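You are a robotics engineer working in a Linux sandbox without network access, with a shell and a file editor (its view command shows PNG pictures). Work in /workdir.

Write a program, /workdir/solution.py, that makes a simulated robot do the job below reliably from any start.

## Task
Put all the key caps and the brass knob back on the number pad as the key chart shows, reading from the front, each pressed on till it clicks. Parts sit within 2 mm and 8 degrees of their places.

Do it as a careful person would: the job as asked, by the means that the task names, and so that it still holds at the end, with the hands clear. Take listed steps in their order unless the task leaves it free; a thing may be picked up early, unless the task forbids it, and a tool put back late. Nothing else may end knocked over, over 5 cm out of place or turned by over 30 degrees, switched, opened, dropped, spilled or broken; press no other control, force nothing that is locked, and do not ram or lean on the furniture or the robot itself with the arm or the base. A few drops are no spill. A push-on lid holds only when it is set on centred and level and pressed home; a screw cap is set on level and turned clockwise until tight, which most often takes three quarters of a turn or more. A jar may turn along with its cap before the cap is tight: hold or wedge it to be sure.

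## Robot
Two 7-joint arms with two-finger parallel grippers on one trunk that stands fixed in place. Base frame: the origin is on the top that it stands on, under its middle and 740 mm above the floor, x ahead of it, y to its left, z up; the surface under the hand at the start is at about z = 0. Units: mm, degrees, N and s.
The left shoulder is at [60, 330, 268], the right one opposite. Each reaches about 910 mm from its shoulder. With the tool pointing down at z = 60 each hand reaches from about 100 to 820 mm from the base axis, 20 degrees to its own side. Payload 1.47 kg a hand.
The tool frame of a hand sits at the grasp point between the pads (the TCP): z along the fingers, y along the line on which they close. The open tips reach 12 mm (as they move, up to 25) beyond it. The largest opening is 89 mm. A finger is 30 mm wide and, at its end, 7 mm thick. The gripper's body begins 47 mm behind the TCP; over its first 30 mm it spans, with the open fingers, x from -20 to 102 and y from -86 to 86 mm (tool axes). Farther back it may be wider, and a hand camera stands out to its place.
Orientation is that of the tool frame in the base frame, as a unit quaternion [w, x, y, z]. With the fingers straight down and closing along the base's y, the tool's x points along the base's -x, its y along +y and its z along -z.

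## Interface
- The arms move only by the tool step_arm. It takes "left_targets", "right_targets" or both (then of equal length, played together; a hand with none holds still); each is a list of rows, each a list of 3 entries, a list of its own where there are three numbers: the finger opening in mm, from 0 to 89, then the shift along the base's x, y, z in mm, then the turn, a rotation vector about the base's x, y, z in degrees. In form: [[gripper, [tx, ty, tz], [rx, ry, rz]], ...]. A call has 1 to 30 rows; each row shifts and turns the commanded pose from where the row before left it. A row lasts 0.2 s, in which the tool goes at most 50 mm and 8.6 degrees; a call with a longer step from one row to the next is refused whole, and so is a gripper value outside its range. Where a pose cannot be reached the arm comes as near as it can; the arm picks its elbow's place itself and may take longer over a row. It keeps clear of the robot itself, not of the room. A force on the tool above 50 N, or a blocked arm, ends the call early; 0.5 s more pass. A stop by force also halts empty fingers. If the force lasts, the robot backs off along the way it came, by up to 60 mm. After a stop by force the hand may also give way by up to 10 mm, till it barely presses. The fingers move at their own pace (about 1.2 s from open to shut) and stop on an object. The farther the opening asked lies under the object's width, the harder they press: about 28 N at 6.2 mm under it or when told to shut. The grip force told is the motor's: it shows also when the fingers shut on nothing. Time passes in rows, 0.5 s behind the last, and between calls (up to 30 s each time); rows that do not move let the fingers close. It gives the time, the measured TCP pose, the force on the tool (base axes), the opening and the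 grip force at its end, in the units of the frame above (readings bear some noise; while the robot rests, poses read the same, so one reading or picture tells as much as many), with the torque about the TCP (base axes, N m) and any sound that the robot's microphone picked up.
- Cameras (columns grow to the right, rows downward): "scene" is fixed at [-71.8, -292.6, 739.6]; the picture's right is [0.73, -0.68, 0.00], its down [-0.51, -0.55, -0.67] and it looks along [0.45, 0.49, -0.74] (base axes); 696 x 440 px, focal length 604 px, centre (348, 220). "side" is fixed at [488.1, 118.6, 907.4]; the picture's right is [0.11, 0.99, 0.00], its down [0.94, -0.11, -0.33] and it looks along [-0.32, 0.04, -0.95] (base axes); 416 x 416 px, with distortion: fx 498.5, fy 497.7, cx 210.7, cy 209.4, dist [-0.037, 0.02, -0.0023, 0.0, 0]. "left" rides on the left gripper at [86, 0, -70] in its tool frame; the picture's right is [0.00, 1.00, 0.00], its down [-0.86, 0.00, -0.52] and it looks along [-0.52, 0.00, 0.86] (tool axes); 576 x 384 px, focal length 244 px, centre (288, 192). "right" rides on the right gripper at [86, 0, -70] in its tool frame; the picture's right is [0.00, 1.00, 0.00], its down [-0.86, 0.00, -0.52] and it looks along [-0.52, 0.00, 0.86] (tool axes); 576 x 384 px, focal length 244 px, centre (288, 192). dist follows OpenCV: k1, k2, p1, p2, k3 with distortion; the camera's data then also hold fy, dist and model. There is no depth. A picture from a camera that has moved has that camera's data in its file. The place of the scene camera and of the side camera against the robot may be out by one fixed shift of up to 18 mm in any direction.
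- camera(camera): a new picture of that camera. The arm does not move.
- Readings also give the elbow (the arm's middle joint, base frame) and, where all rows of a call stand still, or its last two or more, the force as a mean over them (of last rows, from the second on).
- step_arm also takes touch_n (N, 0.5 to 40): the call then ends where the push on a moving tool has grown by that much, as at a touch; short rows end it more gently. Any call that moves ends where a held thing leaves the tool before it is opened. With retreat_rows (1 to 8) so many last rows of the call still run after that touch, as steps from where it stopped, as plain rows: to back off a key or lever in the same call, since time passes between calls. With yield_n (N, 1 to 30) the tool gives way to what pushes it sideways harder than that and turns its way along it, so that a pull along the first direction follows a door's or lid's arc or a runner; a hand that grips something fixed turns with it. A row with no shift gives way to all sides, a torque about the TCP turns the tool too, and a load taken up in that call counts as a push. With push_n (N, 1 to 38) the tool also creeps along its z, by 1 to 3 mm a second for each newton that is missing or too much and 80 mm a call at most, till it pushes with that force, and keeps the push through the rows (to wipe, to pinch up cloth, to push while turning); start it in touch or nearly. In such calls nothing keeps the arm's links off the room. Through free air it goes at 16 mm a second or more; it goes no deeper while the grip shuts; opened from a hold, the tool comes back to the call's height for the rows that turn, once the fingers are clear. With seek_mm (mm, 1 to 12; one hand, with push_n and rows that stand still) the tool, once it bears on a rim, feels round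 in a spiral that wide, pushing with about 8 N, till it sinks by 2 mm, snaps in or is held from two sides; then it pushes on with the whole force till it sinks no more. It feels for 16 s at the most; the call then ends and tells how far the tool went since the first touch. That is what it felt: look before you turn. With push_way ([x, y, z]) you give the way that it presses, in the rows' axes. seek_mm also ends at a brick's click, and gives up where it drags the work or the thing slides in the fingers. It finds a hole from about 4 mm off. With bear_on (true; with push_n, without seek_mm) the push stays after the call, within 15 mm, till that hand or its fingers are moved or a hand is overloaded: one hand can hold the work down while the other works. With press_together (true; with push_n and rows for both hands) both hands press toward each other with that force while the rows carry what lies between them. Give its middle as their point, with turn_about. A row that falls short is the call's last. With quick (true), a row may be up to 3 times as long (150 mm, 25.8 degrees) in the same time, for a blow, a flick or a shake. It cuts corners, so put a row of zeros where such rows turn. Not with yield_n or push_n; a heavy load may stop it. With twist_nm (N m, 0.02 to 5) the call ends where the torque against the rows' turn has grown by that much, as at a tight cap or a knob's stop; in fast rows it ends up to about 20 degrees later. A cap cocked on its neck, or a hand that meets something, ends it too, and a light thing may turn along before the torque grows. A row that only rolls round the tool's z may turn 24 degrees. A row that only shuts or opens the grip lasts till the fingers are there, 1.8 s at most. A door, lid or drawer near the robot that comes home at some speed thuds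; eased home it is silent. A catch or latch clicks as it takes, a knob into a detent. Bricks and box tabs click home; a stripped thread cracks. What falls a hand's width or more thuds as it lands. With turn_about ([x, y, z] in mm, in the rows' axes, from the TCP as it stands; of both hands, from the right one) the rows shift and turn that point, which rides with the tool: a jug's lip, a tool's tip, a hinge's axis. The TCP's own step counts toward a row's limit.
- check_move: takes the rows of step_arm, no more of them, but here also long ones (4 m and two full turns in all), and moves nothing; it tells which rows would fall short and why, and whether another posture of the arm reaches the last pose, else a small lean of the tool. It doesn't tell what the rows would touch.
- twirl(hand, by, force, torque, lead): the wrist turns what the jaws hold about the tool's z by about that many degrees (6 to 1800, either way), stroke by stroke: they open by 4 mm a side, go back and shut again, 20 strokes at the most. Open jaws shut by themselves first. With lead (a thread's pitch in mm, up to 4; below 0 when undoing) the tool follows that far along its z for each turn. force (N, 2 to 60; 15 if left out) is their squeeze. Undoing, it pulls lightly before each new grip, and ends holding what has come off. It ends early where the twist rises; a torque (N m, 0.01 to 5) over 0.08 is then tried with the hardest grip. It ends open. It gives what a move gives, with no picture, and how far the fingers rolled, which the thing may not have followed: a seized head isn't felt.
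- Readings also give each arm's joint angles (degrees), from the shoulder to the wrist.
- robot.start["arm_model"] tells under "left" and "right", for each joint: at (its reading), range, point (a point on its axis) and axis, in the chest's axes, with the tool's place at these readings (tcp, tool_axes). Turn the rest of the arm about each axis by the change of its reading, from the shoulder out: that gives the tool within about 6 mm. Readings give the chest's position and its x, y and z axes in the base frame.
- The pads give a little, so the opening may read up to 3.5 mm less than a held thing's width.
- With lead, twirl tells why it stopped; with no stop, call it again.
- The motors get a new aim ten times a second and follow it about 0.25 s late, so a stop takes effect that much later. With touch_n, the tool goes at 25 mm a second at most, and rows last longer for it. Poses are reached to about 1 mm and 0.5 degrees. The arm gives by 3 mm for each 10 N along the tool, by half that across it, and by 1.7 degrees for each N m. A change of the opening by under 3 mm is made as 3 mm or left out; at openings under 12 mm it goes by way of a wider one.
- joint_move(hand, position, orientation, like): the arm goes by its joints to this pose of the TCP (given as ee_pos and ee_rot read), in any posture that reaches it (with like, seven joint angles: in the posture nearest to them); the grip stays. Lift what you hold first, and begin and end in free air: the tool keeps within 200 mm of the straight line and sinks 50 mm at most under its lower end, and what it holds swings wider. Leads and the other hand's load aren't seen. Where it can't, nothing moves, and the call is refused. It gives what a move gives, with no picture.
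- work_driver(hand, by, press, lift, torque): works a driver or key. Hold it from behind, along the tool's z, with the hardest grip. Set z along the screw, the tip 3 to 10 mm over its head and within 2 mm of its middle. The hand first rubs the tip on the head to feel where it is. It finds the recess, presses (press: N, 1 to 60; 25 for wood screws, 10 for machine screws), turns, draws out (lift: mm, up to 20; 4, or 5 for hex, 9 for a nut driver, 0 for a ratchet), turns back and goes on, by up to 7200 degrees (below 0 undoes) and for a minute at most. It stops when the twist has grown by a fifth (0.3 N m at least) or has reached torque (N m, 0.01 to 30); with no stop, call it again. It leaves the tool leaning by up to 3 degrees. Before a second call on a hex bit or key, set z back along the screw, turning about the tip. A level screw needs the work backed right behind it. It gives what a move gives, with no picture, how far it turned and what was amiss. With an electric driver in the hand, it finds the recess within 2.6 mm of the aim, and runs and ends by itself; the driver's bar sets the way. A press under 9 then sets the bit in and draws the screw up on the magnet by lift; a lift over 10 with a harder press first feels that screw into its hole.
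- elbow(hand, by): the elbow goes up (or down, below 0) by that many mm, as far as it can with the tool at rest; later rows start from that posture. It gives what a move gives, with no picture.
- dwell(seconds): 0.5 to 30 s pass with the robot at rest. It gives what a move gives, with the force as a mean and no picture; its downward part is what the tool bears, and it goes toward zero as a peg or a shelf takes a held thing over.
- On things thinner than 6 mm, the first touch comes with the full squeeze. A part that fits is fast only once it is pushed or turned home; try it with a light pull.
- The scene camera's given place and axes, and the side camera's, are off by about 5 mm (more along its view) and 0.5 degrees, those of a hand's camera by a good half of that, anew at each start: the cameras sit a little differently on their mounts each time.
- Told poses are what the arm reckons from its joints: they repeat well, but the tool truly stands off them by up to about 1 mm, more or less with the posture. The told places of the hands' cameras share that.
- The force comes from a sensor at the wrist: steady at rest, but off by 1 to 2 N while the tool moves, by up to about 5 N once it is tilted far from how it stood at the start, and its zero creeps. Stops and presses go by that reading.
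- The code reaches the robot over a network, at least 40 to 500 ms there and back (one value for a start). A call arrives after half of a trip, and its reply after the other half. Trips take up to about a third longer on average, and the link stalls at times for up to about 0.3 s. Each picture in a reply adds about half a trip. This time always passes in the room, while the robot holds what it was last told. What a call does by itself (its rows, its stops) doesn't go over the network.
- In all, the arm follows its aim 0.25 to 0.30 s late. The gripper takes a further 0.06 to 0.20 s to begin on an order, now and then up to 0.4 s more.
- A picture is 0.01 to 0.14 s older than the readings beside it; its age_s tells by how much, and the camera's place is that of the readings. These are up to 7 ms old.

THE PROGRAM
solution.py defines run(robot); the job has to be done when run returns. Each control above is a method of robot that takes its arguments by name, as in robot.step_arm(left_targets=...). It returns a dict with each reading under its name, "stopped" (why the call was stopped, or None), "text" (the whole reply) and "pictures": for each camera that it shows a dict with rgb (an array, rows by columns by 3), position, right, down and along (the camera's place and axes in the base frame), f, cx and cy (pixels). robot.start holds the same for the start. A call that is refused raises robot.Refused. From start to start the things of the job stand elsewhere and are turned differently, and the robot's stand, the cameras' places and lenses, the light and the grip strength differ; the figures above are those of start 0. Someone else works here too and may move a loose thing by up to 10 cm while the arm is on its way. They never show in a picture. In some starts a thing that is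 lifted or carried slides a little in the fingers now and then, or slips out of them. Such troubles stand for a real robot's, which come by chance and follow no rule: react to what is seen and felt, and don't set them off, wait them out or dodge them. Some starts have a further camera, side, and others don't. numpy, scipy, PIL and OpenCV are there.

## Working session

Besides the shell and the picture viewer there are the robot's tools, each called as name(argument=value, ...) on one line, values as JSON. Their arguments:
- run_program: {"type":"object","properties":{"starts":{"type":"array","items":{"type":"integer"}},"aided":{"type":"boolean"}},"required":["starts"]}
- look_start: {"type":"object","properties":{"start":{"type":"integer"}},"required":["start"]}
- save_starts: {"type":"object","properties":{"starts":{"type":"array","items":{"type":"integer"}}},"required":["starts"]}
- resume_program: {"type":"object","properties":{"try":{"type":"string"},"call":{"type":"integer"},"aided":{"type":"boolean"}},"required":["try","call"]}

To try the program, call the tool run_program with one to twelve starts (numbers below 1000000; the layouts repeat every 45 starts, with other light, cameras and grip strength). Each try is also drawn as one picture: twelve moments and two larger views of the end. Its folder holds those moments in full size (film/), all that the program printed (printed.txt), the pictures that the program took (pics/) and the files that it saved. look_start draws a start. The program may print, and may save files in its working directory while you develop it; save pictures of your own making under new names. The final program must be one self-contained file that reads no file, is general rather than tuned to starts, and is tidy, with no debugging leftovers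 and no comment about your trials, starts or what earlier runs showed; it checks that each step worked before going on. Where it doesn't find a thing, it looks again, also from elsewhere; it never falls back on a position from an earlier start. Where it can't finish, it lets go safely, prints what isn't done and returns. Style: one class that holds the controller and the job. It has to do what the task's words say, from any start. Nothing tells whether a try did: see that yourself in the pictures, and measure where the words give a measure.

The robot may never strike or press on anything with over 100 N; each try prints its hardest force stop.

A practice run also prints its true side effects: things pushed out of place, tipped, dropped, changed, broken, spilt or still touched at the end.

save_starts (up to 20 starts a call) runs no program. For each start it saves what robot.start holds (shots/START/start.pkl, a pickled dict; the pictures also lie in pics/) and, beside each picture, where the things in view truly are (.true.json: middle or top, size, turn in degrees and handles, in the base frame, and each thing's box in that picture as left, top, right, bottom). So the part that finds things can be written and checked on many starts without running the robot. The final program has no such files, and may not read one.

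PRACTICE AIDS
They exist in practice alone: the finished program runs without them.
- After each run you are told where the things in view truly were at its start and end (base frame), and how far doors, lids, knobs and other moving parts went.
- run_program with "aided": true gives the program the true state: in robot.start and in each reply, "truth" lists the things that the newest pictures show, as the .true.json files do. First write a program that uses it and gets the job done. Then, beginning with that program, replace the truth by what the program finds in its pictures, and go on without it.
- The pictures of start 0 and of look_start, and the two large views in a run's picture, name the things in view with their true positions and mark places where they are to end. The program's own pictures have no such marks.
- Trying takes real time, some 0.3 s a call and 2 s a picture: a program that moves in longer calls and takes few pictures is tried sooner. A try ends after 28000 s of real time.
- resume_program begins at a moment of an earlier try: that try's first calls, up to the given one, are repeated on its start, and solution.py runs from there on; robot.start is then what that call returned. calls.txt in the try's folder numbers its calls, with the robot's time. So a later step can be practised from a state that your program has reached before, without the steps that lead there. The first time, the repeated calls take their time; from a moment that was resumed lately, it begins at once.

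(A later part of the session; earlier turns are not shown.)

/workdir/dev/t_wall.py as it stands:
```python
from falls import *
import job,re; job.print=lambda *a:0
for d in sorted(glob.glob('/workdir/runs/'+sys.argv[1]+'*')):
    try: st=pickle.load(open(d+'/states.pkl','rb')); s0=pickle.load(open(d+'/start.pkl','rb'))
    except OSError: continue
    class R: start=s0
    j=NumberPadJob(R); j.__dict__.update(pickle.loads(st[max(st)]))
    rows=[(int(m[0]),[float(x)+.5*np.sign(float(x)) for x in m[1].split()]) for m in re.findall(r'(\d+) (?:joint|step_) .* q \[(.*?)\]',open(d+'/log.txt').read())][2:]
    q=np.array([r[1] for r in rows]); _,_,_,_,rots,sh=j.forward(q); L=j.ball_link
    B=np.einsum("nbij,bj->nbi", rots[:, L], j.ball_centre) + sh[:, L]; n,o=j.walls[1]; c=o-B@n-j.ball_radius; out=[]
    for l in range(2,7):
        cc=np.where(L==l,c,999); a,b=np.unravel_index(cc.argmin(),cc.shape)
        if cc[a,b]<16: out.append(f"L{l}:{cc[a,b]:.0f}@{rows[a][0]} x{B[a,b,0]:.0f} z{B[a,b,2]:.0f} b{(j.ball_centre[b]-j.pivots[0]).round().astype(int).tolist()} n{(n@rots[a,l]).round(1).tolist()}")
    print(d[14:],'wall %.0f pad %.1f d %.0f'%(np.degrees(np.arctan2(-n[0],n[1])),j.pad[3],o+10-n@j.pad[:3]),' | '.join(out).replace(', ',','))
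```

run_program(starts=[101,112,114,117,118,119,122,123,124,127,129,130])

```text
start 101: the program ran to its end; ended at 934 s after 643 calls; force stops 0; side effects: none; picture: runs/032_start101/film.png
truly, at the start (base frame, mm): brass knob middle [231.0, 280.0, 12.0], turned 96.0 degrees; lock key cap middle [170.0, 676.0, 10.0], turned -75.0 degrees; divide key cap middle [292.0, 332.0, 10.0], turned -90.0 degrees; times key cap middle [236.0, 672.0, 10.0], turned -156.0 degrees; minus key cap middle [358.0, 339.0, 10.0], turned -79.0 degrees; seven key cap middle [276.0, 291.0, 10.0], turned 66.0 degrees; eight key cap middle [363.0, 293.0, 10.0], turned 6.0 degrees; nine key cap middle [213.0, 709.0, 10.0], turned 161.0 degrees; plus key cap middle [110.0, 648.0, 10.0], turned -65.0 degrees; four key cap middle [130.0, 607.0, 10.0], turned -59.0 degrees; five key cap middle [227.0, 326.0, 10.0], turned -74.0 degrees; six key cap middle [189.0, 634.0, 10.0], turned -53.0 degrees; one key cap middle [288.0, 378.0, 10.0], turned -76.0 degrees; two key cap middle [248.0, 631.0, 10.0], turned 105.0 degrees; three key cap middle [353.0, 384.0, 10.0], turned -96.0 degrees; enter key cap middle [222.0, 371.0, 10.0], turned -84.0 degrees
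truly, at the end (base frame, mm): brass knob middle [334.0, 456.0, 30.0], turned 160.0 degrees; lock key cap middle [302.0, 510.0, 31.0], turned -85.0 degrees; divide key cap middle [303.0, 491.0, 31.0], turned -86.0 degrees; times key cap middle [305.0, 472.0, 31.0], turned -85.0 degrees; minus key cap middle [307.0, 453.0, 31.0], turned -86.0 degrees; seven key cap middle [283.0, 508.0, 31.0], turned -85.0 degrees; eight key cap middle [285.0, 489.0, 31.0], turned -83.0 degrees; nine key cap middle [286.0, 470.0, 31.0], turned -84.0 degrees; plus key cap middle [279.0, 450.0, 31.0], turned -82.0 degrees; four key cap middle [264.0, 506.0, 31.0], turned -85.0 degrees; five key cap middle [266.0, 487.0, 31.0], turned -85.0 degrees; six key cap middle [267.0, 468.0, 31.0], turned -85.0 degrees; one key cap middle [245.0, 504.0, 31.0], turned -84.0 degrees; two key cap middle [247.0, 486.0, 31.0], turned -84.0 degrees; three key cap middle [248.0, 467.0, 31.0], turned -82.0 degrees; enter key cap middle [241.0, 447.0, 31.0], turned -83.0 degrees
[643] All the key caps and the knob are on the pad, and each has clicked.
min room 20 calls 643 t 934.2

start 112: the program ran to its end; ended at 1101 s after 748 calls; force stops 0; side effects: none; picture: runs/032_start112/film.png
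truly, at the start (base frame, mm): brass knob middle [224.0, 60.0, 12.0], turned 91.0 degrees; lock key cap middle [280.0, 482.0, 10.0], turned -173.0 degrees; divide key cap middle [289.0, 108.0, 10.0], turned -95.0 degrees; times key cap middle [330.0, 427.0, 10.0], turned -90.0 degrees; minus key cap middle [355.0, 110.0, 10.0], turned -84.0 degrees; seven key cap middle [290.0, 62.0, 10.0], turned -179.0 degrees; eight key cap middle [356.0, 64.0, 10.0], turned 1.0 degrees; nine key cap middle [339.0, 489.0, 10.0], turned 178.0 degrees; plus key cap middle [185.0, 482.0, 10.0], turned -144.0 degrees; four key cap middle [198.0, 426.0, 10.0], turned -84.0 degrees; five key cap middle [223.0, 106.0, 10.0], turned -79.0 degrees; six key cap middle [266.0, 445.0, 10.0], turned -52.0 degrees; one key cap middle [288.0, 154.0, 10.0], turned -81.0 degrees; two key cap middle [330.0, 381.0, 10.0], turned -98.0 degrees; three key cap middle [354.0, 156.0, 10.0], turned -101.0 degrees; enter key cap middle [222.0, 152.0, 10.0], turned -89.0 degrees
truly, at the end (base frame, mm): brass knob middle [352.0, 230.0, 30.0], turned 124.0 degrees; lock key cap middle [322.0, 286.0, 31.0], turned -87.0 degrees; divide key cap middle [323.0, 267.0, 31.0], turned -88.0 degrees; times key cap middle [324.0, 248.0, 31.0], turned -87.0 degrees; minus key cap middle [325.0, 229.0, 31.0], turned -87.0 degrees; seven key cap middle [303.0, 285.0, 31.0], turned -88.0 degrees; eight key cap middle [304.0, 266.0, 31.0], turned -88.0 degrees; nine key cap middle [305.0, 247.0, 31.0], turned -88.0 degrees; plus key cap middle [296.0, 228.0, 31.0], turned -87.0 degrees; four key cap middle [284.0, 284.0, 31.0], turned -87.0 degrees; five key cap middle [285.0, 265.0, 31.0], turned -86.0 degrees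; six key cap middle [286.0, 246.0, 31.0], turned -88.0 degrees; one key cap middle [265.0, 283.0, 31.0], turned -86.0 degrees; two key cap middle [266.0, 264.0, 31.0], turned -88.0 degrees; three key cap middle [267.0, 245.0, 31.0], turned -87.0 degrees; enter key cap middle [258.0, 226.0, 31.0], turned -88.0 degrees
[744] All the key caps and the knob are on the pad, and each has clicked.
min room 2 calls 744 t 1101.1

start 114: the program ran to its end; ended at 1303 s after 853 calls; force stops 1, the hardest at 50 N; side effects: none; picture: runs/032_start114/film.png
truly, at the start (base frame, mm): brass knob middle [287.0, 32.0, 12.0], turned 91.0 degrees; lock key cap middle [379.0, 445.0, 10.0], turned -109.0 degrees; divide key cap middle [352.0, 79.0, 10.0], turned -95.0 degrees; times key cap middle [438.0, 389.0, 10.0], turned -99.0 degrees; minus key cap middle [418.0, 81.0, 10.0], turned -84.0 degrees; seven key cap middle [351.0, 21.0, 10.0], turned 39.0 degrees; eight key cap middle [419.0, 35.0, 10.0], turned 1.0 degrees; nine key cap middle [445.0, 435.0, 10.0], turned -9.0 degrees; plus key cap middle [314.0, 455.0, 10.0], turned -99.0 degrees; four key cap middle [307.0, 409.0, 10.0], turned -93.0 degrees; five key cap middle [286.0, 78.0, 10.0], turned -79.0 degrees; six key cap middle [372.0, 399.0, 10.0], turned -87.0 degrees; one key cap middle [335.0, 133.0, 10.0], turned -107.0 degrees; two key cap middle [412.0, 340.0, 10.0], turned -128.0 degrees; three key cap middle [417.0, 127.0, 10.0], turned -101.0 degrees; enter key cap middle [285.0, 124.0, 10.0], turned -89.0 degrees
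truly, at the end (base frame, mm): brass knob middle [399.0, 195.0, 30.0], turned -120.0 degrees; lock key cap middle [373.0, 252.0, 31.0], turned -91.0 degrees; divide key cap middle [373.0, 233.0, 31.0], turned -91.0 degrees; times key cap middle [373.0, 214.0, 31.0], turned -93.0 degrees; minus key cap middle [372.0, 195.0, 31.0], turned -90.0 degrees; seven key cap middle [354.0, 253.0, 31.0], turned -91.0 degrees; eight key cap middle [354.0, 234.0, 31.0], turned -93.0 degrees; nine key cap middle [354.0, 215.0, 31.0], turned -91.0 degrees; plus key cap middle [344.0, 196.0, 31.0], turned -91.0 degrees; four key cap middle [335.0, 253.0, 31.0], turned -90.0 degrees; five key cap middle [335.0, 234.0, 31.0], turned -90.0 degrees; six key cap middle [335.0, 215.0, 31.0], turned -91.0 degrees; one key cap middle [316.0, 253.0, 31.0], turned -90.0 degrees; two key cap middle [316.0, 234.0, 31.0], turned -91.0 degrees; three key cap middle [315.0, 215.0, 31.0], turned -90.0 degrees; enter key cap middle [306.0, 196.0, 31.0], turned -91.0 degrees
[164] minus: stopped (left hand): the held thing left the tool; the commanded pose is now the measured one
[181] minus: something stands in the way
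[352] zero: nothing was felt below the fingers
[400] dot: stopped in row 1 (left hand): the force on the tool passed its limit at 50 N (the readings are from after the stop); the commanded pose is now the measured one
[616] two: stopped (left hand): the held thing left the tool; the commanded pose is now the measured one
[853] All the key caps and the knob are on the pad, and each has clicked.
min room 6 calls 853 t 1302.7

start 117: the program ran to its end; ended at 999 s after 697 calls; force stops 0; side effects: none; picture: runs/032_start117/film.png
truly, at the start (base frame, mm): brass knob middle [227.0, 65.0, 12.0], turned 94.0 degrees; lock key cap middle [296.0, 495.0, 10.0], turned -97.0 degrees; divide key cap middle [289.0, 116.0, 10.0], turned -92.0 degrees; times key cap middle [365.0, 453.0, 10.0], turned -87.0 degrees; minus key cap middle [355.0, 121.0, 10.0], turned -81.0 degrees; seven key cap middle [293.0, 70.0, 10.0], turned -176.0 degrees; eight key cap middle [359.0, 75.0, 10.0], turned 4.0 degrees; nine key cap middle [362.0, 499.0, 10.0], turned 3.0 degrees; plus key cap middle [231.0, 492.0, 10.0], turned -87.0 degrees; four key cap middle [233.0, 446.0, 10.0], turned -81.0 degrees; five key cap middle [224.0, 111.0, 10.0], turned -76.0 degrees; six key cap middle [299.0, 449.0, 10.0], turned -75.0 degrees; one key cap middle [286.0, 162.0, 10.0], turned -78.0 degrees; two key cap middle [367.0, 407.0, 10.0], turned -95.0 degrees; three key cap middle [352.0, 167.0, 10.0], turned -98.0 degrees; enter key cap middle [220.0, 157.0, 10.0], turned -86.0 degrees
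truly, at the end (base frame, mm): brass knob middle [333.0, 238.0, 30.0], turned 128.0 degrees; lock key cap middle [302.0, 293.0, 31.0], turned -86.0 degrees; divide key cap middle [303.0, 274.0, 31.0], turned -86.0 degrees; times key cap middle [305.0, 255.0, 31.0], turned -86.0 degrees; minus key cap middle [306.0, 236.0, 31.0], turned -85.0 degrees; seven key cap middle [283.0, 292.0, 31.0], turned -86.0 degrees; eight key cap middle [284.0, 273.0, 31.0], turned -84.0 degrees; nine key cap middle [286.0, 254.0, 31.0], turned -85.0 degrees; plus key cap middle [278.0, 234.0, 31.0], turned -86.0 degrees; four key cap middle [264.0, 290.0, 31.0], turned -86.0 degrees; five key cap middle [265.0, 271.0, 31.0], turned -84.0 degrees; six key cap middle [267.0, 252.0, 31.0], turned -86.0 degrees; one key cap middle [245.0, 289.0, 31.0], turned -86.0 degrees; two key cap middle [246.0, 270.0, 31.0], turned -83.0 degrees; three key cap middle [248.0, 251.0, 31.0], turned -85.0 degrees; enter key cap middle [240.0, 231.0, 31.0], turned -86.0 degrees
[231] five: nothing was felt below the fingers
[697] All the key caps and the knob are on the pad, and each has clicked.
min room -7 calls 697 t 998.6

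start 118: the program ran to its end; ended at 984 s after 661 calls; force stops 0; side effects: none; picture: runs/032_start118/film.png
truly, at the start (base frame, mm): brass knob middle [207.0, 240.0, 12.0], turned 94.0 degrees; lock key cap middle [164.0, 662.0, 10.0], turned -77.0 degrees; divide key cap middle [270.0, 291.0, 10.0], turned -92.0 degrees; times key cap middle [242.0, 646.0, 10.0], turned -67.0 degrees; minus key cap middle [335.0, 295.0, 10.0], turned -81.0 degrees; seven key cap middle [273.0, 245.0, 10.0], turned -176.0 degrees; eight key cap middle [339.0, 249.0, 10.0], turned 4.0 degrees; nine key cap middle [224.0, 688.0, 10.0], turned 23.0 degrees; plus key cap middle [103.0, 636.0, 10.0], turned -67.0 degrees; four key cap middle [108.0, 600.0, 10.0], turned 48.0 degrees; five key cap middle [204.0, 286.0, 10.0], turned -76.0 degrees; six key cap middle [182.0, 620.0, 10.0], turned -55.0 degrees; one key cap middle [266.0, 337.0, 10.0], turned -78.0 degrees; two key cap middle [243.0, 604.0, 10.0], turned -155.0 degrees; three key cap middle [332.0, 341.0, 10.0], turned -98.0 degrees; enter key cap middle [201.0, 332.0, 10.0], turned -86.0 degrees
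truly, at the end (base frame, mm): brass knob middle [312.0, 415.0, 30.0], turned -142.0 degrees; lock key cap middle [280.0, 470.0, 31.0], turned -86.0 degrees; divide key cap middle [282.0, 451.0, 31.0], turned -85.0 degrees; times key cap middle [283.0, 432.0, 31.0], turned -85.0 degrees; minus key cap middle [285.0, 413.0, 31.0], turned -86.0 degrees; seven key cap middle [261.0, 468.0, 31.0], turned -85.0 degrees; eight key cap middle [263.0, 449.0, 31.0], turned -85.0 degrees; nine key cap middle [264.0, 430.0, 31.0], turned -85.0 degrees; plus key cap middle [256.0, 410.0, 31.0], turned -85.0 degrees; four key cap middle [242.0, 467.0, 31.0], turned -85.0 degrees; five key cap middle [244.0, 448.0, 31.0], turned -86.0 degrees; six key cap middle [245.0, 429.0, 31.0], turned -85.0 degrees; one key cap middle [223.0, 465.0, 31.0], turned -86.0 degrees; two key cap middle [225.0, 446.0, 31.0], turned -85.0 degrees; three key cap middle [226.0, 427.0, 31.0], turned -87.0 degrees; enter key cap middle [218.0, 407.0, 31.0], turned -86.0 degrees
[661] All the key caps and the knob are on the pad, and each has clicked.
min room 6 calls 661 t 984.3

start 119: the program ran to its end; ended at 1218 s after 740 calls; force stops 0; side effects: none; picture: runs/032_start119/film.png
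truly, at the start (base frame, mm): brass knob middle [269.0, -58.0, 12.0], turned 84.0 degrees; lock key cap middle [290.0, 341.0, 10.0], turned -106.0 degrees; divide key cap middle [340.0, -19.0, 10.0], turned -102.0 degrees; times key cap middle [350.0, 288.0, 10.0], turned -96.0 degrees; minus key cap middle [405.0, -25.0, 10.0], turned -91.0 degrees; seven key cap middle [335.0, -65.0, 10.0], turned 174.0 degrees; eight key cap middle [401.0, -71.0, 10.0], turned -6.0 degrees; nine key cap middle [359.0, 348.0, 10.0], turned 98.0 degrees; plus key cap middle [224.0, 348.0, 10.0], turned -96.0 degrees; four key cap middle [235.0, 311.0, 10.0], turned -2.0 degrees; five key cap middle [274.0, -13.0, 10.0], turned -86.0 degrees; six key cap middle [285.0, 295.0, 10.0], turned -84.0 degrees; one key cap middle [335.0, 44.0, 10.0], turned -94.0 degrees; two key cap middle [345.0, 242.0, 10.0], turned -104.0 degrees; three key cap middle [410.0, 20.0, 10.0], turned -108.0 degrees; enter key cap middle [278.0, 33.0, 10.0], turned -96.0 degrees
truly, at the end (base frame, mm): brass knob middle [404.0, 93.0, 30.0], turned 139.0 degrees; lock key cap middle [383.0, 153.0, 31.0], turned -97.0 degrees; divide key cap middle [381.0, 134.0, 31.0], turned -96.0 degrees; times key cap middle [379.0, 115.0, 31.0], turned -97.0 degrees; minus key cap middle [378.0, 96.0, 31.0], turned -96.0 degrees; seven key cap middle [364.0, 155.0, 31.0], turned -95.0 degrees; eight key cap middle [362.0, 136.0, 31.0], turned -97.0 degrees; nine key cap middle [360.0, 117.0, 31.0], turned -95.0 degrees; plus key cap middle [349.0, 99.0, 31.0], turned -94.0 degrees; four key cap middle [345.0, 157.0, 31.0], turned -95.0 degrees; five key cap middle [343.0, 138.0, 31.0], turned -96.0 degrees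; six key cap middle [341.0, 119.0, 31.0], turned -95.0 degrees; one key cap middle [326.0, 158.0, 31.0], turned -98.0 degrees; two key cap middle [324.0, 139.0, 31.0], turned -94.0 degrees; three key cap middle [323.0, 120.0, 31.0], turned -96.0 degrees; enter key cap middle [311.0, 102.0, 31.0], turned -95.0 degrees
[219] six: nothing was felt below the fingers
[740] All the key caps and the knob are on the pad, and each has clicked.
min room 28 calls 740 t 1217.5

start 122: the program ran to its end; ended at 1224 s after 708 calls; force stops 0; side effects: none; picture: runs/032_start122/film.png
truly, at the start (base frame, mm): brass knob middle [238.0, -67.0, 12.0], turned 84.0 degrees; lock key cap middle [345.0, 357.0, 10.0], turned -28.0 degrees; divide key cap middle [308.0, -28.0, 10.0], turned -102.0 degrees; times key cap middle [374.0, 287.0, 10.0], turned -108.0 degrees; minus key cap middle [374.0, -35.0, 10.0], turned -91.0 degrees; seven key cap middle [303.0, -74.0, 10.0], turned 174.0 degrees; eight key cap middle [369.0, -81.0, 10.0], turned -6.0 degrees; nine key cap middle [388.0, 331.0, 10.0], turned -18.0 degrees; plus key cap middle [262.0, 371.0, 10.0], turned -108.0 degrees; four key cap middle [248.0, 327.0, 10.0], turned -102.0 degrees; five key cap middle [242.0, -22.0, 10.0], turned -86.0 degrees; six key cap middle [311.0, 307.0, 10.0], turned -96.0 degrees; one key cap middle [313.0, 18.0, 10.0], turned -88.0 degrees; two key cap middle [373.0, 229.0, 10.0], turned 162.0 degrees; three key cap middle [378.0, 11.0, 10.0], turned -108.0 degrees; enter key cap middle [247.0, 24.0, 10.0], turned -96.0 degrees
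truly, at the end (base frame, mm): brass knob middle [373.0, 84.0, 30.0], turned 168.0 degrees; lock key cap middle [352.0, 143.0, 31.0], turned -96.0 degrees; divide key cap middle [350.0, 124.0, 31.0], turned -96.0 degrees; times key cap middle [348.0, 105.0, 31.0], turned -95.0 degrees; minus key cap middle [346.0, 86.0, 31.0], turned -96.0 degrees; seven key cap middle [333.0, 145.0, 31.0], turned -96.0 degrees; eight key cap middle [331.0, 126.0, 31.0], turned -96.0 degrees; nine key cap middle [329.0, 107.0, 31.0], turned -96.0 degrees; plus key cap middle [318.0, 89.0, 31.0], turned -95.0 degrees; four key cap middle [314.0, 147.0, 31.0], turned -96.0 degrees; five key cap middle [312.0, 128.0, 31.0], turned -95.0 degrees; six key cap middle [310.0, 109.0, 31.0], turned -95.0 degrees; one key cap middle [295.0, 149.0, 31.0], turned -95.0 degrees; two key cap middle [293.0, 130.0, 31.0], turned -96.0 degrees; three key cap middle [292.0, 111.0, 31.0], turned -96.0 degrees; enter key cap middle [280.0, 93.0, 31.0], turned -96.0 degrees
[708] All the key caps and the knob are on the pad, and each has clicked.
min room 11 calls 708 t 1223.4

start 123: the program ran to its end; ended at 984 s after 638 calls; force stops 0; side effects: none; picture: runs/032_start123/film.png
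truly, at the start (base frame, mm): brass knob middle [238.0, 211.0, 12.0], turned 89.0 degrees; lock key cap middle [218.0, 596.0, 10.0], turned -163.0 degrees; divide key cap middle [305.0, 256.0, 10.0], turned -97.0 degrees; times key cap middle [272.0, 569.0, 10.0], turned -80.0 degrees; minus key cap middle [371.0, 256.0, 10.0], turned -86.0 degrees; seven key cap middle [324.0, 221.0, 10.0], turned 37.0 degrees; eight key cap middle [378.0, 218.0, 10.0], turned 37.0 degrees; nine key cap middle [264.0, 615.0, 10.0], turned 10.0 degrees; plus key cap middle [149.0, 601.0, 10.0], turned -123.0 degrees; four key cap middle [142.0, 546.0, 10.0], turned -74.0 degrees; five key cap middle [239.0, 257.0, 10.0], turned -81.0 degrees; six key cap middle [207.0, 558.0, 10.0], turned -68.0 degrees; one key cap middle [305.0, 302.0, 10.0], turned -83.0 degrees; two key cap middle [280.0, 524.0, 10.0], turned -88.0 degrees; three key cap middle [371.0, 302.0, 10.0], turned -103.0 degrees; enter key cap middle [239.0, 303.0, 10.0], turned -91.0 degrees
truly, at the end (base frame, mm): brass knob middle [359.0, 374.0, 30.0], turned 119.0 degrees; lock key cap middle [333.0, 431.0, 31.0], turned -91.0 degrees; divide key cap middle [333.0, 412.0, 31.0], turned -91.0 degrees; times key cap middle [332.0, 393.0, 31.0], turned -90.0 degrees; minus key cap middle [332.0, 374.0, 31.0], turned -91.0 degrees; seven key cap middle [314.0, 432.0, 31.0], turned -93.0 degrees; eight key cap middle [314.0, 413.0, 31.0], turned -93.0 degrees; nine key cap middle [313.0, 393.0, 31.0], turned -92.0 degrees; plus key cap middle [304.0, 375.0, 31.0], turned -92.0 degrees; four key cap middle [295.0, 432.0, 31.0], turned -91.0 degrees; five key cap middle [295.0, 413.0, 31.0], turned -89.0 degrees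; six key cap middle [294.0, 394.0, 31.0], turned -91.0 degrees; one key cap middle [276.0, 432.0, 31.0], turned -90.0 degrees; two key cap middle [275.0, 413.0, 31.0], turned -90.0 degrees; three key cap middle [275.0, 394.0, 31.0], turned -90.0 degrees; enter key cap middle [266.0, 375.0, 31.0], turned -90.0 degrees
[126] times: nothing was felt below the fingers
[638] All the key caps and the knob are on the pad, and each has clicked.
min room 38 calls 638 t 984.3

start 124: the program ran to its end; ended at 1188 s after 775 calls; force stops 0; side effects: none; picture: runs/032_start124/film.png
truly, at the start (base frame, mm): brass knob middle [250.0, -7.0, 12.0], turned 107.0 degrees; lock key cap middle [329.0, 403.0, 10.0], turned -110.0 degrees; divide key cap middle [332.0, 45.0, 10.0], turned -96.0 degrees; times key cap middle [386.0, 346.0, 10.0], turned -100.0 degrees; minus key cap middle [398.0, 45.0, 10.0], turned -85.0 degrees; seven key cap middle [332.0, -1.0, 10.0], turned 180.0 degrees; eight key cap middle [398.0, -1.0, 10.0], turned 0.0 degrees; nine key cap middle [376.0, 397.0, 10.0], turned -17.0 degrees; plus key cap middle [264.0, 415.0, 10.0], turned -100.0 degrees; four key cap middle [256.0, 369.0, 10.0], turned -94.0 degrees; five key cap middle [266.0, 45.0, 10.0], turned -80.0 degrees; six key cap middle [321.0, 358.0, 10.0], turned -88.0 degrees; one key cap middle [332.0, 91.0, 10.0], turned -82.0 degrees; two key cap middle [361.0, 307.0, 10.0], turned 15.0 degrees; three key cap middle [378.0, 91.0, 10.0], turned 113.0 degrees; enter key cap middle [266.0, 91.0, 10.0], turned -90.0 degrees
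truly, at the end (base frame, mm): brass knob middle [387.0, 165.0, 30.0], turned 167.0 degrees; lock key cap middle [361.0, 222.0, 31.0], turned -90.0 degrees; divide key cap middle [360.0, 203.0, 31.0], turned -90.0 degrees; times key cap middle [360.0, 184.0, 31.0], turned -90.0 degrees; minus key cap middle [360.0, 165.0, 31.0], turned -90.0 degrees; seven key cap middle [341.0, 222.0, 31.0], turned -90.0 degrees; eight key cap middle [341.0, 203.0, 31.0], turned -91.0 degrees; nine key cap middle [341.0, 184.0, 31.0], turned -90.0 degrees; plus key cap middle [332.0, 165.0, 31.0], turned -89.0 degrees; four key cap middle [322.0, 222.0, 31.0], turned -90.0 degrees; five key cap middle [322.0, 203.0, 31.0], turned -90.0 degrees; six key cap middle [322.0, 184.0, 31.0], turned -91.0 degrees; one key cap middle [303.0, 222.0, 31.0], turned -91.0 degrees; two key cap middle [303.0, 203.0, 31.0], turned -90.0 degrees; three key cap middle [303.0, 184.0, 31.0], turned -91.0 degrees; enter key cap middle [294.0, 165.0, 31.0], turned -90.0 degrees
[76] lock: stopped (left hand): the held thing left the tool; the commanded pose is now the measured one
[774] All the key caps and the knob are on the pad, and each has clicked.
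min room 12 calls 774 t 1188.4

start 127: the program ran to its end; ended at 1144 s after 765 calls; force stops 0; side effects: none; picture: runs/032_start127/film.png
truly, at the start (base frame, mm): brass knob middle [243.0, 168.0, 12.0], turned 92.0 degrees; lock key cap middle [256.0, 588.0, 10.0], turned -99.0 degrees; divide key cap middle [308.0, 216.0, 10.0], turned -94.0 degrees; times key cap middle [306.0, 538.0, 10.0], turned 81.0 degrees; minus key cap middle [374.0, 219.0, 10.0], turned -83.0 degrees; seven key cap middle [309.0, 170.0, 10.0], turned -178.0 degrees; eight key cap middle [374.0, 165.0, 10.0], turned 137.0 degrees; nine key cap middle [322.0, 603.0, 10.0], turned 138.0 degrees; plus key cap middle [190.0, 587.0, 10.0], turned -89.0 degrees; four key cap middle [190.0, 541.0, 10.0], turned -83.0 degrees; five key cap middle [242.0, 214.0, 10.0], turned -78.0 degrees; six key cap middle [256.0, 542.0, 10.0], turned -77.0 degrees; one key cap middle [306.0, 262.0, 10.0], turned -80.0 degrees; two key cap middle [323.0, 497.0, 10.0], turned -97.0 degrees; three key cap middle [372.0, 265.0, 10.0], turned -100.0 degrees; enter key cap middle [240.0, 260.0, 10.0], turned -88.0 degrees
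truly, at the end (base frame, mm): brass knob middle [363.0, 337.0, 30.0], turned 154.0 degrees; lock key cap middle [334.0, 393.0, 31.0], turned -87.0 degrees; divide key cap middle [335.0, 374.0, 31.0], turned -88.0 degrees; times key cap middle [336.0, 355.0, 31.0], turned -87.0 degrees; minus key cap middle [336.0, 336.0, 31.0], turned -86.0 degrees; seven key cap middle [315.0, 392.0, 31.0], turned -86.0 degrees; eight key cap middle [316.0, 373.0, 31.0], turned -88.0 degrees; nine key cap middle [316.0, 354.0, 31.0], turned -87.0 degrees; plus key cap middle [308.0, 335.0, 31.0], turned -89.0 degrees; four key cap middle [296.0, 392.0, 31.0], turned -88.0 degrees; five key cap middle [297.0, 373.0, 31.0], turned -87.0 degrees; six key cap middle [297.0, 354.0, 31.0], turned -88.0 degrees; one key cap middle [277.0, 391.0, 31.0], turned -88.0 degrees; two key cap middle [278.0, 372.0, 31.0], turned -87.0 degrees; three key cap middle [278.0, 353.0, 31.0], turned -86.0 degrees; enter key cap middle [270.0, 333.0, 31.0], turned -88.0 degrees
[389] seven: stopped (left hand): the held thing left the tool; the commanded pose is now the measured one
[545] two: stopped in row 3 (left hand): the held thing left the tool; the commanded pose is now the measured one
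[765] All the key caps and the knob are on the pad, and each has clicked.
min room 18 calls 765 t 1143.9

start 129: the program ran to its end; ended at 1332 s after 876 calls; force stops 0; side effects: none; picture: runs/032_start129/film.png
truly, at the start (base frame, mm): brass knob middle [256.0, 76.0, 12.0], turned 61.0 degrees; lock key cap middle [287.0, 517.0, 10.0], turned -110.0 degrees; divide key cap middle [316.0, 141.0, 10.0], turned -92.0 degrees; times key cap middle [363.0, 465.0, 10.0], turned -49.0 degrees; minus key cap middle [382.0, 145.0, 10.0], turned -81.0 degrees; seven key cap middle [319.0, 95.0, 10.0], turned -176.0 degrees; eight key cap middle [385.0, 99.0, 10.0], turned 4.0 degrees; nine key cap middle [352.0, 506.0, 10.0], turned -10.0 degrees; plus key cap middle [222.0, 529.0, 10.0], turned -100.0 degrees; four key cap middle [229.0, 486.0, 10.0], turned 91.0 degrees; five key cap middle [261.0, 130.0, 10.0], turned -128.0 degrees; six key cap middle [299.0, 478.0, 10.0], turned 98.0 degrees; one key cap middle [313.0, 187.0, 10.0], turned -78.0 degrees; two key cap middle [335.0, 415.0, 10.0], turned -108.0 degrees; three key cap middle [379.0, 191.0, 10.0], turned -98.0 degrees; enter key cap middle [247.0, 183.0, 10.0], turned -86.0 degrees
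truly, at the end (base frame, mm): brass knob middle [343.0, 263.0, 30.0], turned 98.0 degrees; lock key cap middle [309.0, 317.0, 31.0], turned -84.0 degrees; divide key cap middle [312.0, 298.0, 31.0], turned -83.0 degrees; times key cap middle [314.0, 279.0, 31.0], turned -84.0 degrees; minus key cap middle [316.0, 260.0, 31.0], turned -85.0 degrees; seven key cap middle [290.0, 314.0, 31.0], turned -84.0 degrees; eight key cap middle [293.0, 295.0, 31.0], turned -83.0 degrees; nine key cap middle [295.0, 277.0, 31.0], turned -85.0 degrees; plus key cap middle [287.0, 257.0, 31.0], turned -83.0 degrees; four key cap middle [272.0, 312.0, 31.0], turned -84.0 degrees; five key cap middle [274.0, 293.0, 31.0], turned -82.0 degrees; six key cap middle [276.0, 274.0, 31.0], turned -83.0 degrees; one key cap middle [253.0, 310.0, 31.0], turned -83.0 degrees; two key cap middle [255.0, 291.0, 31.0], turned -85.0 degrees; three key cap middle [257.0, 272.0, 31.0], turned -84.0 degrees; enter key cap middle [250.0, 252.0, 31.0], turned -84.0 degrees
[148] times: there is no clear way for the arm
[317] six: there is no clear way for the arm
[726] plus: the fingers shut on nothing
[855] All the key caps and the knob are on the pad, and each has clicked.
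min room 0 calls 855 t 1331.7

start 130: the program ran to its end; ended at 1223 s after 802 calls; force stops 0; side effects: none; picture: runs/032_start130/film.png
truly, at the start (base frame, mm): brass knob middle [235.0, -5.0, 12.0], turned 88.0 degrees; lock key cap middle [306.0, 424.0, 10.0], turned 136.0 degrees; divide key cap middle [303.0, 38.0, 10.0], turned -98.0 degrees; times key cap middle [351.0, 381.0, 10.0], turned 164.0 degrees; minus key cap middle [369.0, 35.0, 10.0], turned -87.0 degrees; seven key cap middle [301.0, -8.0, 10.0], turned 178.0 degrees; eight key cap middle [367.0, -11.0, 10.0], turned -2.0 degrees; nine key cap middle [358.0, 433.0, 10.0], turned 7.0 degrees; plus key cap middle [227.0, 418.0, 10.0], turned -83.0 degrees; four key cap middle [235.0, 385.0, 10.0], turned -63.0 degrees; five key cap middle [231.0, 28.0, 10.0], turned 10.0 degrees; six key cap middle [298.0, 380.0, 10.0], turned -71.0 degrees; one key cap middle [305.0, 84.0, 10.0], turned -84.0 degrees; two key cap middle [360.0, 345.0, 10.0], turned 118.0 degrees; three key cap middle [371.0, 81.0, 10.0], turned -104.0 degrees; enter key cap middle [239.0, 87.0, 10.0], turned -92.0 degrees
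truly, at the end (base frame, mm): brass knob middle [361.0, 153.0, 30.0], turned 145.0 degrees; lock key cap middle [337.0, 212.0, 31.0], turned -92.0 degrees; divide key cap middle [336.0, 193.0, 31.0], turned -94.0 degrees; times key cap middle [335.0, 174.0, 31.0], turned -93.0 degrees; minus key cap middle [334.0, 155.0, 31.0], turned -94.0 degrees; seven key cap middle [318.0, 213.0, 31.0], turned -92.0 degrees; eight key cap middle [317.0, 194.0, 31.0], turned -92.0 degrees; nine key cap middle [316.0, 174.0, 31.0], turned -93.0 degrees; plus key cap middle [306.0, 156.0, 31.0], turned -94.0 degrees; four key cap middle [299.0, 213.0, 31.0], turned -92.0 degrees; five key cap middle [298.0, 194.0, 31.0], turned -92.0 degrees; six key cap middle [297.0, 175.0, 31.0], turned -91.0 degrees; one key cap middle [280.0, 214.0, 31.0], turned -93.0 degrees; two key cap middle [279.0, 195.0, 31.0], turned -93.0 degrees; three key cap middle [278.0, 176.0, 31.0], turned -89.0 degrees; enter key cap middle [267.0, 158.0, 31.0], turned -93.0 degrees
[181] five: something stands in the way
[199] five: something stands in the way
[802] All the key caps and the knob are on the pad, and each has clicked.
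min room 0 calls 802 t 1222.7
```

```bash
cd /workdir; cat dev/lg.sh; bash dev/lg.sh 032_start114 388 406 | cut -c1-200; echo; bash dev/lg.sh 032_start114 346 354 | cut -c1-160; echo;  bash dev/lg.sh 032_start114 174 183 | cut -c1-160
```

```text
#!/bin/bash
# lg.sh RUN from to
awk -v a=$2 -v b=$3 '{ if ($1 ~ /^[0-9]+$/) n=$1; if (n>=a && n<=b) print }' /workdir/runs/$1/log.txt | grep -v " joint .*\] $" | grep -v PICTURE | sed 's/ q \[.*cl \[[^]]*\]//; s/step_ t [0-9.]* //; s/stopped in row//; s/(left hand)//' | cut -c1-170
388 [296.1, 244.1, 76.2] F [-0.5, -0.3, 0.2] op 0.0 21.3 
389 [296.0, 244.3, 65.4] F [-0.7, -0.3, 0.2] op 0.0 21.3 
390 [296.4, 244.3, 61.4] F [-2.9, 0.9, 11.1] op 0.0 21.6 ['heard: snap']
   press 5 1.0 1 11.1
   dot grip (180, 0) 0.17
391 [296.3, 244.2, 106.4] F [-0.5, -0.2, 0.3] op 0.0 21.6 
393 [365.2, 354.4, 86.7] F [-0.5, -0.1, 0.3] op 0.0 21.3 
395 [364.1, 354.0, 43.8] F [-0.6, 0.0, 0.3] op 0.0 21.4 
396 [364.5, 354.0, 40.4] F [-0.7, -0.2, 0.3] op 0.0 21.8 [' 8 : touch']
397 [364.5, 353.9, 44.3] F [-0.5, -0.1, 0.0] op 0.0 21.4 
398 [364.6, 353.9, 44.4] F [-0.5, -0.1, 0.1] op 24.7 0.0 
399 [364.4, 353.8, 34.7] F [-0.5, -0.3, 0.2] op 24.7 0.1 
400 [364.3, 353.9, 35.0] F [-0.6, 0.0, 0.2] op 17.3 23.3 ['stops so far: 1, the hardest at 50 N', ' 1 : the force on the tool passed its limit at 50 N (the readings are f
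dot:  1 : the force on the tool passed its limit at 50 N (the readings are from after the stop); the commanded pose is now the measured one
401 [364.0, 354.2, 105.4] F [-0.6, -0.1, 0.0] op 17.3 19.1 ['stops so far: 1, the hardest at 50 N']
402 joint t 617.3 [375.5, 328.7, 105.9] F [-0.7, -0.2, 0.2] op 17.3 18.3 ['stops so far: 1, the hardest at 50 N']
403 joint t 618.2 [384.1, 300.5, 106.9] F [-0.6, -0.1, 0.2] op 17.3 18.6 ['stops so far: 1, the hardest at 50 N']
404 joint t 619.1 [391.1, 270.4, 107.0] F [-0.5, -0.1, 0.2] op 17.3 18.5 ['stops so far: 1, the hardest at 50 N']
405 joint t 620.0 [394.2, 239.4, 107.2] F [-0.7, -0.1, 0.0] op 17.3 18.5 ['stops so far: 1, the hardest at 50 N']
406 joint t 621.0 [394.8, 206.7, 107.0] F [-0.6, -0.2, 0.2] op 17.3 18.4 ['stops so far: 1, the hardest at 50 N']

349 [301.4, 370.5, 85.9] F [-0.7, -0.2, 0.4] op 0.0 20.5 
351 [300.6, 369.1, 44.5] F [-0.7, -0.2, 0.6] op 0.0 20.7 
352 [301.2, 369.4, 33.5] F [-0.7, 0.1, 0.3] op 0.0 21.0 
zero: nothing was felt below the fingers
353 [301.0, 369.2, 105.3] F [-0.7, -0.3, 0.1] op 0.0 20.9 

175 [495.9, 202.7, 82.0] F [0.0, 0.2, 0.1] op 0.0 22.6 
177 [496.1, 201.5, 39.2] F [0.0, 0.2, 0.3] op 0.0 22.7 
178 [496.3, 201.6, 36.0] F [-0.1, 0.0, 0.4] op 0.0 23.1 [' 9 : touch']
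179 [496.3, 201.5, 40.5] F [0.0, 0.0, 0.0] op 0.0 23.1 
180 [496.4, 201.6, 40.6] F [-0.1, -0.1, 0.1] op 24.7 0.0 
181 [495.8, 201.7, 35.7] F [0.0, -0.1, 0.1] op 24.7 0.1 [' 8 : touch']
minus: something stands in the way
182 [495.8, 201.7, 105.4] F [0.1, -0.1, 0.0] op 24.7 0.1 
```

```bash
cd /workdir/dev && python t_wall.py 032_ | cut -c1-300; cd ..; grep -n "cl \[ *-\|cl \[ *[0-4] " runs/032_start*/log.txt | cut -c1-190 | sed 's/runs.032_start//; s/.log.txt//; s/F \[[^]]*\]//' | head -30; grep -B12 -A3 "no clear way" runs/032_start129/log.txt | sed 's/F \[[^]]*\]//' | cut -c1-220
```

```text
032_start101 wall 5 pad 5.2 d 326 
032_start112 wall 3 pad 2.5 d 329 L3:1@529 x150 z501 b[52,77,293] n[0.2,0.7,-0.7] | L6:11@674 x127 z285 b[-189,0,806] n[-0.7,-0.7,-0.0]
032_start114 wall -1 pad -0.7 d 329 
032_start117 wall 5 pad 3.9 d 328 L3:-7@512 x141 z496 b[52,77,293] n[0.3,0.7,-0.7] | L5:9@198 x212 z331 b[-25,-28,636] n[1.0,-0.2,-0.0]
032_start118 wall 4 pad 4.4 d 328 L6:4@432 x217 z141 b[-61,5,788] n[0.9,0.3,0.0]
032_start119 wall -5 pad -5.5 d 330 
032_start122 wall -6 pad -5.6 d 327 L6:9@61 x364 z91 b[-101,-52,830] n[-0.4,-0.9,0.0]
032_start123 wall -1 pad -0.7 d 328 
032_start124 wall -0 pad -0.2 d 328 L5:13@50 x268 z351 b[-25,-28,636] n[0.7,-0.7,0.0]
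032_start127 wall 2 pad 2.6 d 325 
032_start129 wall 6 pad 6.5 d 328 L3:2@542 x120 z496 b[52,77,293] n[0.2,0.7,-0.7] | L6:8@710 x185 z243 b[-61,5,788] n[0.7,0.7,-0.0]
032_start130 wall -2 pad -2.8 d 329 L5:1@689 x320 z287 b[-25,-28,636] n[0.8,-0.5,-0.0] | L6:2@395 x355 z202 b[-61,5,788] n[1.0,0.1,0.0]
112:428:356 step_ t 526.7 [246.2, 272.7, 106.6]  op 0.0 20.9 q [ 92 -30 -57 155 144 -48 -22]  cl [ 3 58 25 81] 
112:647:529 step_ t 762.8 [265.0, 283.5, 105.5]  op 0.0 21.6 q [ 92 -29 -62 152 144 -47 -28]  cl [ 2 72 28 79] 
112:650:532 joint t 769.0 [512.9, 225.5, 138.4]  op 0.0 20.7 q [ 68   0 -64 158 -25 -22 -52] 1 cl [  3 119  22 112] 
117:633:512 step_ t 741.7 [245.3, 288.8, 105.4]  op 0.0 21.2 q [ 88 -32 -56 156 143 -48 -24]  cl [-7 53 24 79] 
129:680:542 step_ t 800.3 [252.5, 310.8, 106.1]  op 0.0 20.9 q [ 82 -32 -57 156 142 -49 -28]  cl [ 0 54 25 80] 
130:494:398 step_ t 608.6 [358.7, 435.1, 43.3]  op 0.0 20.8 q [  83   35  -94  155   56   43 -142]  cl [  4 106  25  17] 
130:495:399 step_ t 610.7 [358.9, 435.7, 41.0]  op 0.0 22.2 q [  82   34  -93  155   56   42 -142]  cl [  4 109  25  15] ['stopped in row 7 (left hand
130:496:400 step_ t 611.6 [357.8, 434.7, 45.2]  op 0.0 20.7 q [  84   35  -95  155   56   43 -142]  cl [  4 103  25  19] 
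130:498:402 step_ t 616.1 [358.5, 434.4, 35.6]  op 24.8 0.2 q [  81   34  -91  155   57   41 -143]  cl [  4 113  25  10] 
130:500:404 step_ t 618.6 [358.6, 434.4, 34.5]  op 17.2 23.3 q [  80   33  -91  155   57   41 -143]  cl [  4 114  25   9] 
130:865:688 step_ t 1034.5 [297.5, 381.2, 43.0]  op 0.0 20.2 q [  54   19  -78  147 -144  -33   55]  cl [  1 103  30  17] 
130:866:689 step_ t 1036.6 [297.7, 381.1, 40.2]  op 0.0 22.2 q [  52   19  -76  147 -143  -33   54]  cl [  0 103  31  14] ['stopped in row 8 (left hand
130:867:690 step_ t 1037.5 [297.9, 381.1, 44.3]  op 0.0 21.3 q [  54   19  -78  147 -144  -33   55]  cl [  1 103  30  18] 
130:868:691 step_ t 1039.0 [297.8, 381.4, 45.3]  op 24.8 0.0 q [  55   19  -78  147 -144  -33   55]  cl [  1 103  30  19] 
130:869:692 step_ t 1042.0 [297.9, 380.8, 34.7]  op 24.8 0.0 q [  50   20  -74  148 -141  -32   52]  cl [  0 103  32   8] 
130:870:693 step_ t 1042.9 [297.9, 380.7, 33.4]  op 24.8 0.0 q [  50   20  -74  148 -141  -32   52]  cl [  0 103  32   7] 
130:871:694 step_ t 1044.6 [297.9, 380.7, 33.4]  op 17.2 23.5 q [  50   20  -74  148 -141  -32   52]  cl [  0 103  32   7] 
   top 16.04 depth 6.82 opening 17.2 [ 0.1 -0.3 18.2]
144 PICTURE 26 set_on times
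   held 0.91 [0.7 0.2]
145 step_ t 216.2 [362.7, 464.6, 104.3]  op 17.2 22.8 q [-92 -38  69 151  46  54  71]  cl [56 84 29 78] 
146 joint t 217.8 [398.8, 460.6, 103.8]  op 17.2 23.0 q [-85 -37  72 154  51  38  64] 0 cl [49 65 26 77] 
147 joint t 218.9 [424.8, 453.1, 114.3]  op 17.2 23.3 q [-78 -35  74 157  56  22  56] 1 cl [35 46 23 87] 
148 joint t 220.0 [440.3, 443.2, 135.5]  op 17.2 23.0 q [-71 -34  77 160  61   6  50] 2 cl [ 33  26  20 109] 
148 REFUSED it found no way there; nothing moved
148 REFUSED it found no way there; nothing moved
148 REFUSED it found no way there; nothing moved
148 REFUSED it found no way there; nothing moved
148 REFUSED it found no way there; nothing moved
times: there is no clear way for the arm
149 joint t 222.1 [444.9, 410.6, 128.6]  op 17.2 22.8 q [-67 -34  76 160  59  10  47] 1 cl [ 31  29  20 101] 
150 joint t 223.0 [444.7, 377.8, 123.0]  op 17.2 23.2 q [-63 -35  75 160  58  15  42] 0 cl [34 33 21 96] 
151 joint t 224.1 [441.1, 344.5, 117.8]  op 17.2 23.1 q [-59 -37  75 159  58  20  38] 0 cl [40 36 21 91] 
--
315 step_ t 451.7 [272.8, 293.6, 105.7]  op 0.0 20.9 q [-93  23 117 150 150 -45  54]  cl [39 22 24 80] 
316 joint t 453.9 [363.2, 376.0, 98.6]  op 0.0 21.1 q [-82  -7 112 155 119 -32  -1] 3 cl [92 45 25 72] 
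317 joint t 455.8 [432.8, 381.0, 126.2]  op 0.0 20.7 q [-75 -39 111 160  89 -17 -56] 2 cl [47 19 20 98] 
317 REFUSED it found no way there; nothing moved
317 REFUSED it found no way there; nothing moved
317 REFUSED it found no way there; nothing moved
317 REFUSED it found no way there; nothing moved
317 REFUSED it found no way there; nothing moved
317 REFUSED it found no way there; nothing moved
317 REFUSED it found no way there; nothing moved
317 REFUSED it found no way there; nothing moved
317 REFUSED it found no way there; nothing moved
six: there is no clear way for the arm
317 REFUSED it found no way there; nothing moved
317 REFUSED it found no way there; nothing moved
318 joint t 457.9 [436.0, 393.0, 125.0]  op 0.0 20.8 q [-75 -39 107 160  87 -13 -35] 1 cl [ 41  22  20 102] 
```

```bash
cd /workdir && bash dev/lg.sh 032_start130 172 216 | cut -c1-130 | grep -v "^[0-9]* joint"; echo; bash dev/lg.sh 032_start129 712 745 | cut -c1-130 | grep -v "^[0-9]* joint"
```

```text
172 [334.9, 154.1, 61.5] F [-4.6, 1.6, 15.3] op 0.0 21.5 ['heard: snap']
   press 8 1.6 1 15.3
   four grip None 4.0
   five grip (180, 0) 0.6
173 [334.1, 154.7, 106.3] F [0.0, 0.5, 0.0] op 0.0 20.7 
175 [232.2, 27.8, 85.6] F [-0.1, 0.2, 0.4] op 0.0 20.7 
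177 [232.4, 28.1, 44.0] F [-0.1, 0.4, 0.2] op 0.0 20.9 
178 [232.2, 27.8, 40.6] F [-0.3, 0.1, 0.6] op 0.0 21.4 [' 8 : touch']
179 [232.5, 27.9, 45.0] F [-0.3, 0.4, 0.0] op 0.0 20.9 
180 [232.4, 27.8, 44.9] F [-0.3, 0.3, 0.0] op 24.8 0.1 
181 [232.4, 27.2, 36.7] F [-0.8, 0.5, 1.2] op 24.8 0.0 [' 11 : touch']
five: something stands in the way
182 [232.4, 27.6, 104.8] F [-0.2, 0.4, 0.0] op 24.8 0.0 
184 [237.8, 32.5, 105.1] F [-0.4, 0.1, -0.1] op 0.0 22.9 
   five sought [232.  27.] 0.49 ([231.5, 28.0, 8.7], [0.01, -0.0, 1.0]) True
   five grip (0, 0) 0.59
193 [231.9, 27.1, 85.7] F [-0.3, 0.3, 0.2] op 0.0 22.7 
195 [230.8, 27.5, 43.8] F [-0.4, 0.4, -0.2] op 0.0 22.6 
196 [231.2, 27.4, 40.7] F [-0.2, 0.1, 0.5] op 0.0 22.3 [' 8 : touch']
197 [230.8, 27.2, 44.8] F [-0.3, 0.4, -0.3] op 0.0 22.2 
198 [231.1, 27.6, 45.5] F [-0.2, 0.4, -0.1] op 24.8 0.1 
199 [231.3, 27.5, 36.8] F [-0.4, 0.6, 0.5] op 24.8 0.0 [' 12 : touch']
five: something stands in the way
200 [231.0, 27.6, 105.2] F [-0.4, 0.3, -0.1] op 24.8 0.0 
202 [239.3, 28.4, 104.6] F [-0.3, 0.3, -0.1] op 0.0 22.6 
   five sought [231.  27.] 0.52 ([231.5, 28.2, 8.6], [0.02, -0.02, 1.0]) True
   five grip (90, 0) 0.65
211 [231.8, 28.2, 86.7] F [-0.4, 0.5, 0.2] op 0.0 22.6 
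213 [231.9, 27.0, 43.5] F [-0.4, 0.3, 0.1] op 0.0 22.7 
214 [232.1, 27.4, 40.5] F [-0.2, 0.5, 0.5] op 0.0 22.0 [' 8 : touch']
215 [232.2, 27.5, 45.2] F [-0.3, 0.6, 0.0] op 0.0 22.5 
216 [231.9, 27.2, 45.0] F [-0.2, 0.4, 0.1] op 24.8 0.0 

   plus sought [221. 528.] 0.45 ([221.5, 529.4, 9.0], [0.01, -0.03, 1.0]) True
   plus grip None 4.0
   plus hold [ 80. -20. 220. 521.  34.  44.  37. -20.] 2.2
722 [219.7, 520.8, 105.2] F [0.4, -0.3, -0.8] op 43.7 0.0 
723 [219.7, 520.4, 51.7] F [0.5, -0.4, -1.3] op 43.7 0.0 
724 [220.3, 520.6, 33.3] F [0.2, 0.0, -1.1] op 43.7 0.0 
725 [220.3, 520.6, 33.3] F [0.2, 0.1, -1.2] op 30.4 0.1 
726 [220.3, 520.6, 33.2] F [0.2, 0.1, -1.0] op 43.7 0.0 
plus: the fingers shut on nothing
   plus sought [222. 529.] -inf False False
727 [219.5, 520.2, 104.9] F [0.2, -0.4, -1.0] op 43.7 0.0 
731 [319.8, 471.3, 104.8] F [0.5, 0.1, -0.6] op 0.0 21.4 
```

```bash
cd /workdir && awk '$1>=497 && $1<=514' runs/032_start117/log.txt | grep -v PICT | sed 's/F \[[^]]*\]//; s/ t [0-9.]*//' | cut -c1-125; awk '$1>=684 && $1<=690' runs/032_start130/log.txt | grep -v PICT | sed 's/F \[[^]]*\]//; s/ t [0-9.]*//' | cut -c1-125; awk '$1>=529 && $1<=534' runs/032_start112/log.txt | grep -v PICT | sed 's/F \[[^]]*\]//; s/ t [0-9.]*//' | cut -c1-125; grep -c REFUSED runs/032*/log.txt | cut -d: -f2 | tr '\n' ' '
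```

```text
497 joint [279.4, 197.3, 111.7]  op 17.2 23.4 q [125 -30 -77 143 140 -51  -5] 0 cl [ 64 122  34  86] 
498 joint [268.8, 226.8, 105.6]  op 17.2 23.2 q [110 -22 -70 146 150 -45 -22] 0 cl [ 60 101  25  79] 
499 step_ [268.5, 226.9, 80.6]  op 17.2 22.3 q [117 -19 -79 148 149 -39 -22]  cl [ 77 101  25  54] 
501 step_ [244.9, 289.5, 79.8]  op 17.2 22.6 q [ 91 -28 -62 158 141 -42 -23]  cl [ 8 52 22 53] 
502 step_ [245.0, 288.6, 67.6]  op 17.2 23.2 q [ 94 -25 -65 158 141 -39 -23]  cl [19 52 22 41] 
503 step_ [245.2, 288.8, 62.2]  op 17.2 23.1 q [ 95 -24 -67 158 141 -37 -23]  cl [24 53 22 36] ['stopped in row 10 (left hand
505 step_ [245.2, 288.8, 62.2]  op 23.1 0.1 q [ 95 -24 -67 158 141 -37 -23]  cl [24 53 22 36] 
506 step_ [245.2, 288.7, 76.4]  op 23.1 0.1 q [ 92 -27 -63 158 141 -41 -23]  cl [12 52 22 50] 
507 step_ [246.5, 263.4, 76.1]  op 0.0 21.3 q [ 99 -23 -65 155 145 -39 -22]  cl [40 63 25 50] 
509 step_ [244.8, 288.7, 75.9]  op 0.0 20.5 q [ 92 -27 -63 158 141 -41 -23]  cl [12 52 22 50] 
510 step_ [244.7, 289.1, 65.2]  op 0.0 20.7 q [ 94 -25 -66 158 141 -38 -23]  cl [21 52 22 39] 
511 step_ [245.4, 288.6, 61.4]  op 0.0 21.6 q [ 96 -24 -68 158 141 -37 -23]  cl [26 53 22 35] ['heard: snap']
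512 step_ [245.3, 288.8, 105.4]  op 0.0 21.2 q [ 88 -32 -56 156 143 -48 -24]  cl [-7 53 24 79] 
513 joint [320.7, 373.1, 102.9]  op 0.0 21.1 q [ 98   7 -63 155 129 -39 -17] 4 cl [143  99  25  78] 
514 joint [457.3, 379.2, 91.0]  op 0.0 21.1 q [100  27 -89 154  91  10   5] 0 cl [20 89 26 64] 
684 step_ [299.2, 214.7, 105.9]  op 0.0 20.7 q [ 107   24  -96  140 -146  -47  -16]  cl [178  96  28  80] 
685 joint [296.4, 379.7, 105.8]  op 0.0 20.8 q [  83   17 -106  144 -154  -43   65] 6 cl [  6 101  20  80] 
686 step_ [296.8, 379.8, 85.5]  op 0.0 20.9 q [  74   17  -97  145 -151  -40   62]  cl [  5 102  23  59] 
688 step_ [297.5, 381.2, 43.0]  op 0.0 20.2 q [  54   19  -78  147 -144  -33   55]  cl [  1 103  30  17] 
689 step_ [297.7, 381.1, 40.2]  op 0.0 22.2 q [  52   19  -76  147 -143  -33   54]  cl [  0 103  31  14] ['stopped in row 8 (
690 step_ [297.9, 381.1, 44.3]  op 0.0 21.3 q [  54   19  -78  147 -144  -33   55]  cl [  1 103  30  18] 
529 step_ [265.0, 283.5, 105.5]  op 0.0 21.6 q [ 92 -29 -62 152 144 -47 -28]  cl [ 2 72 28 79] 
530 joint [424.3, 301.6, 112.2]  op 0.0 21.4 q [ 77 -20 -52 161  87 -25 -36] 4 cl [34 81 20 86] 
531 joint [413.3, 215.0, 83.1]  op 0.0 21.1 q [ 72 -15 -52 168  33  -8 -48] 1 cl [49 62 12 59] 
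532 joint [512.9, 225.5, 138.4]  op 0.0 20.7 q [ 68   0 -64 158 -25 -22 -52] 1 cl [  3 119  22 112] 
533 joint [477.7, 236.3, 121.9]  op 0.0 21.9 q [ 66  11 -77 149 -83 -33 -59] 3 cl [ 28 151  31  94] 
534 joint [330.0, 381.3, 105.8]  op 0.0 21.6 q [  67   29  -95  139 -140  -50  -64] 0 cl [ 75 102  34  80] 
0 4 0 0 0 0 0 0 1 0 21 0 
```

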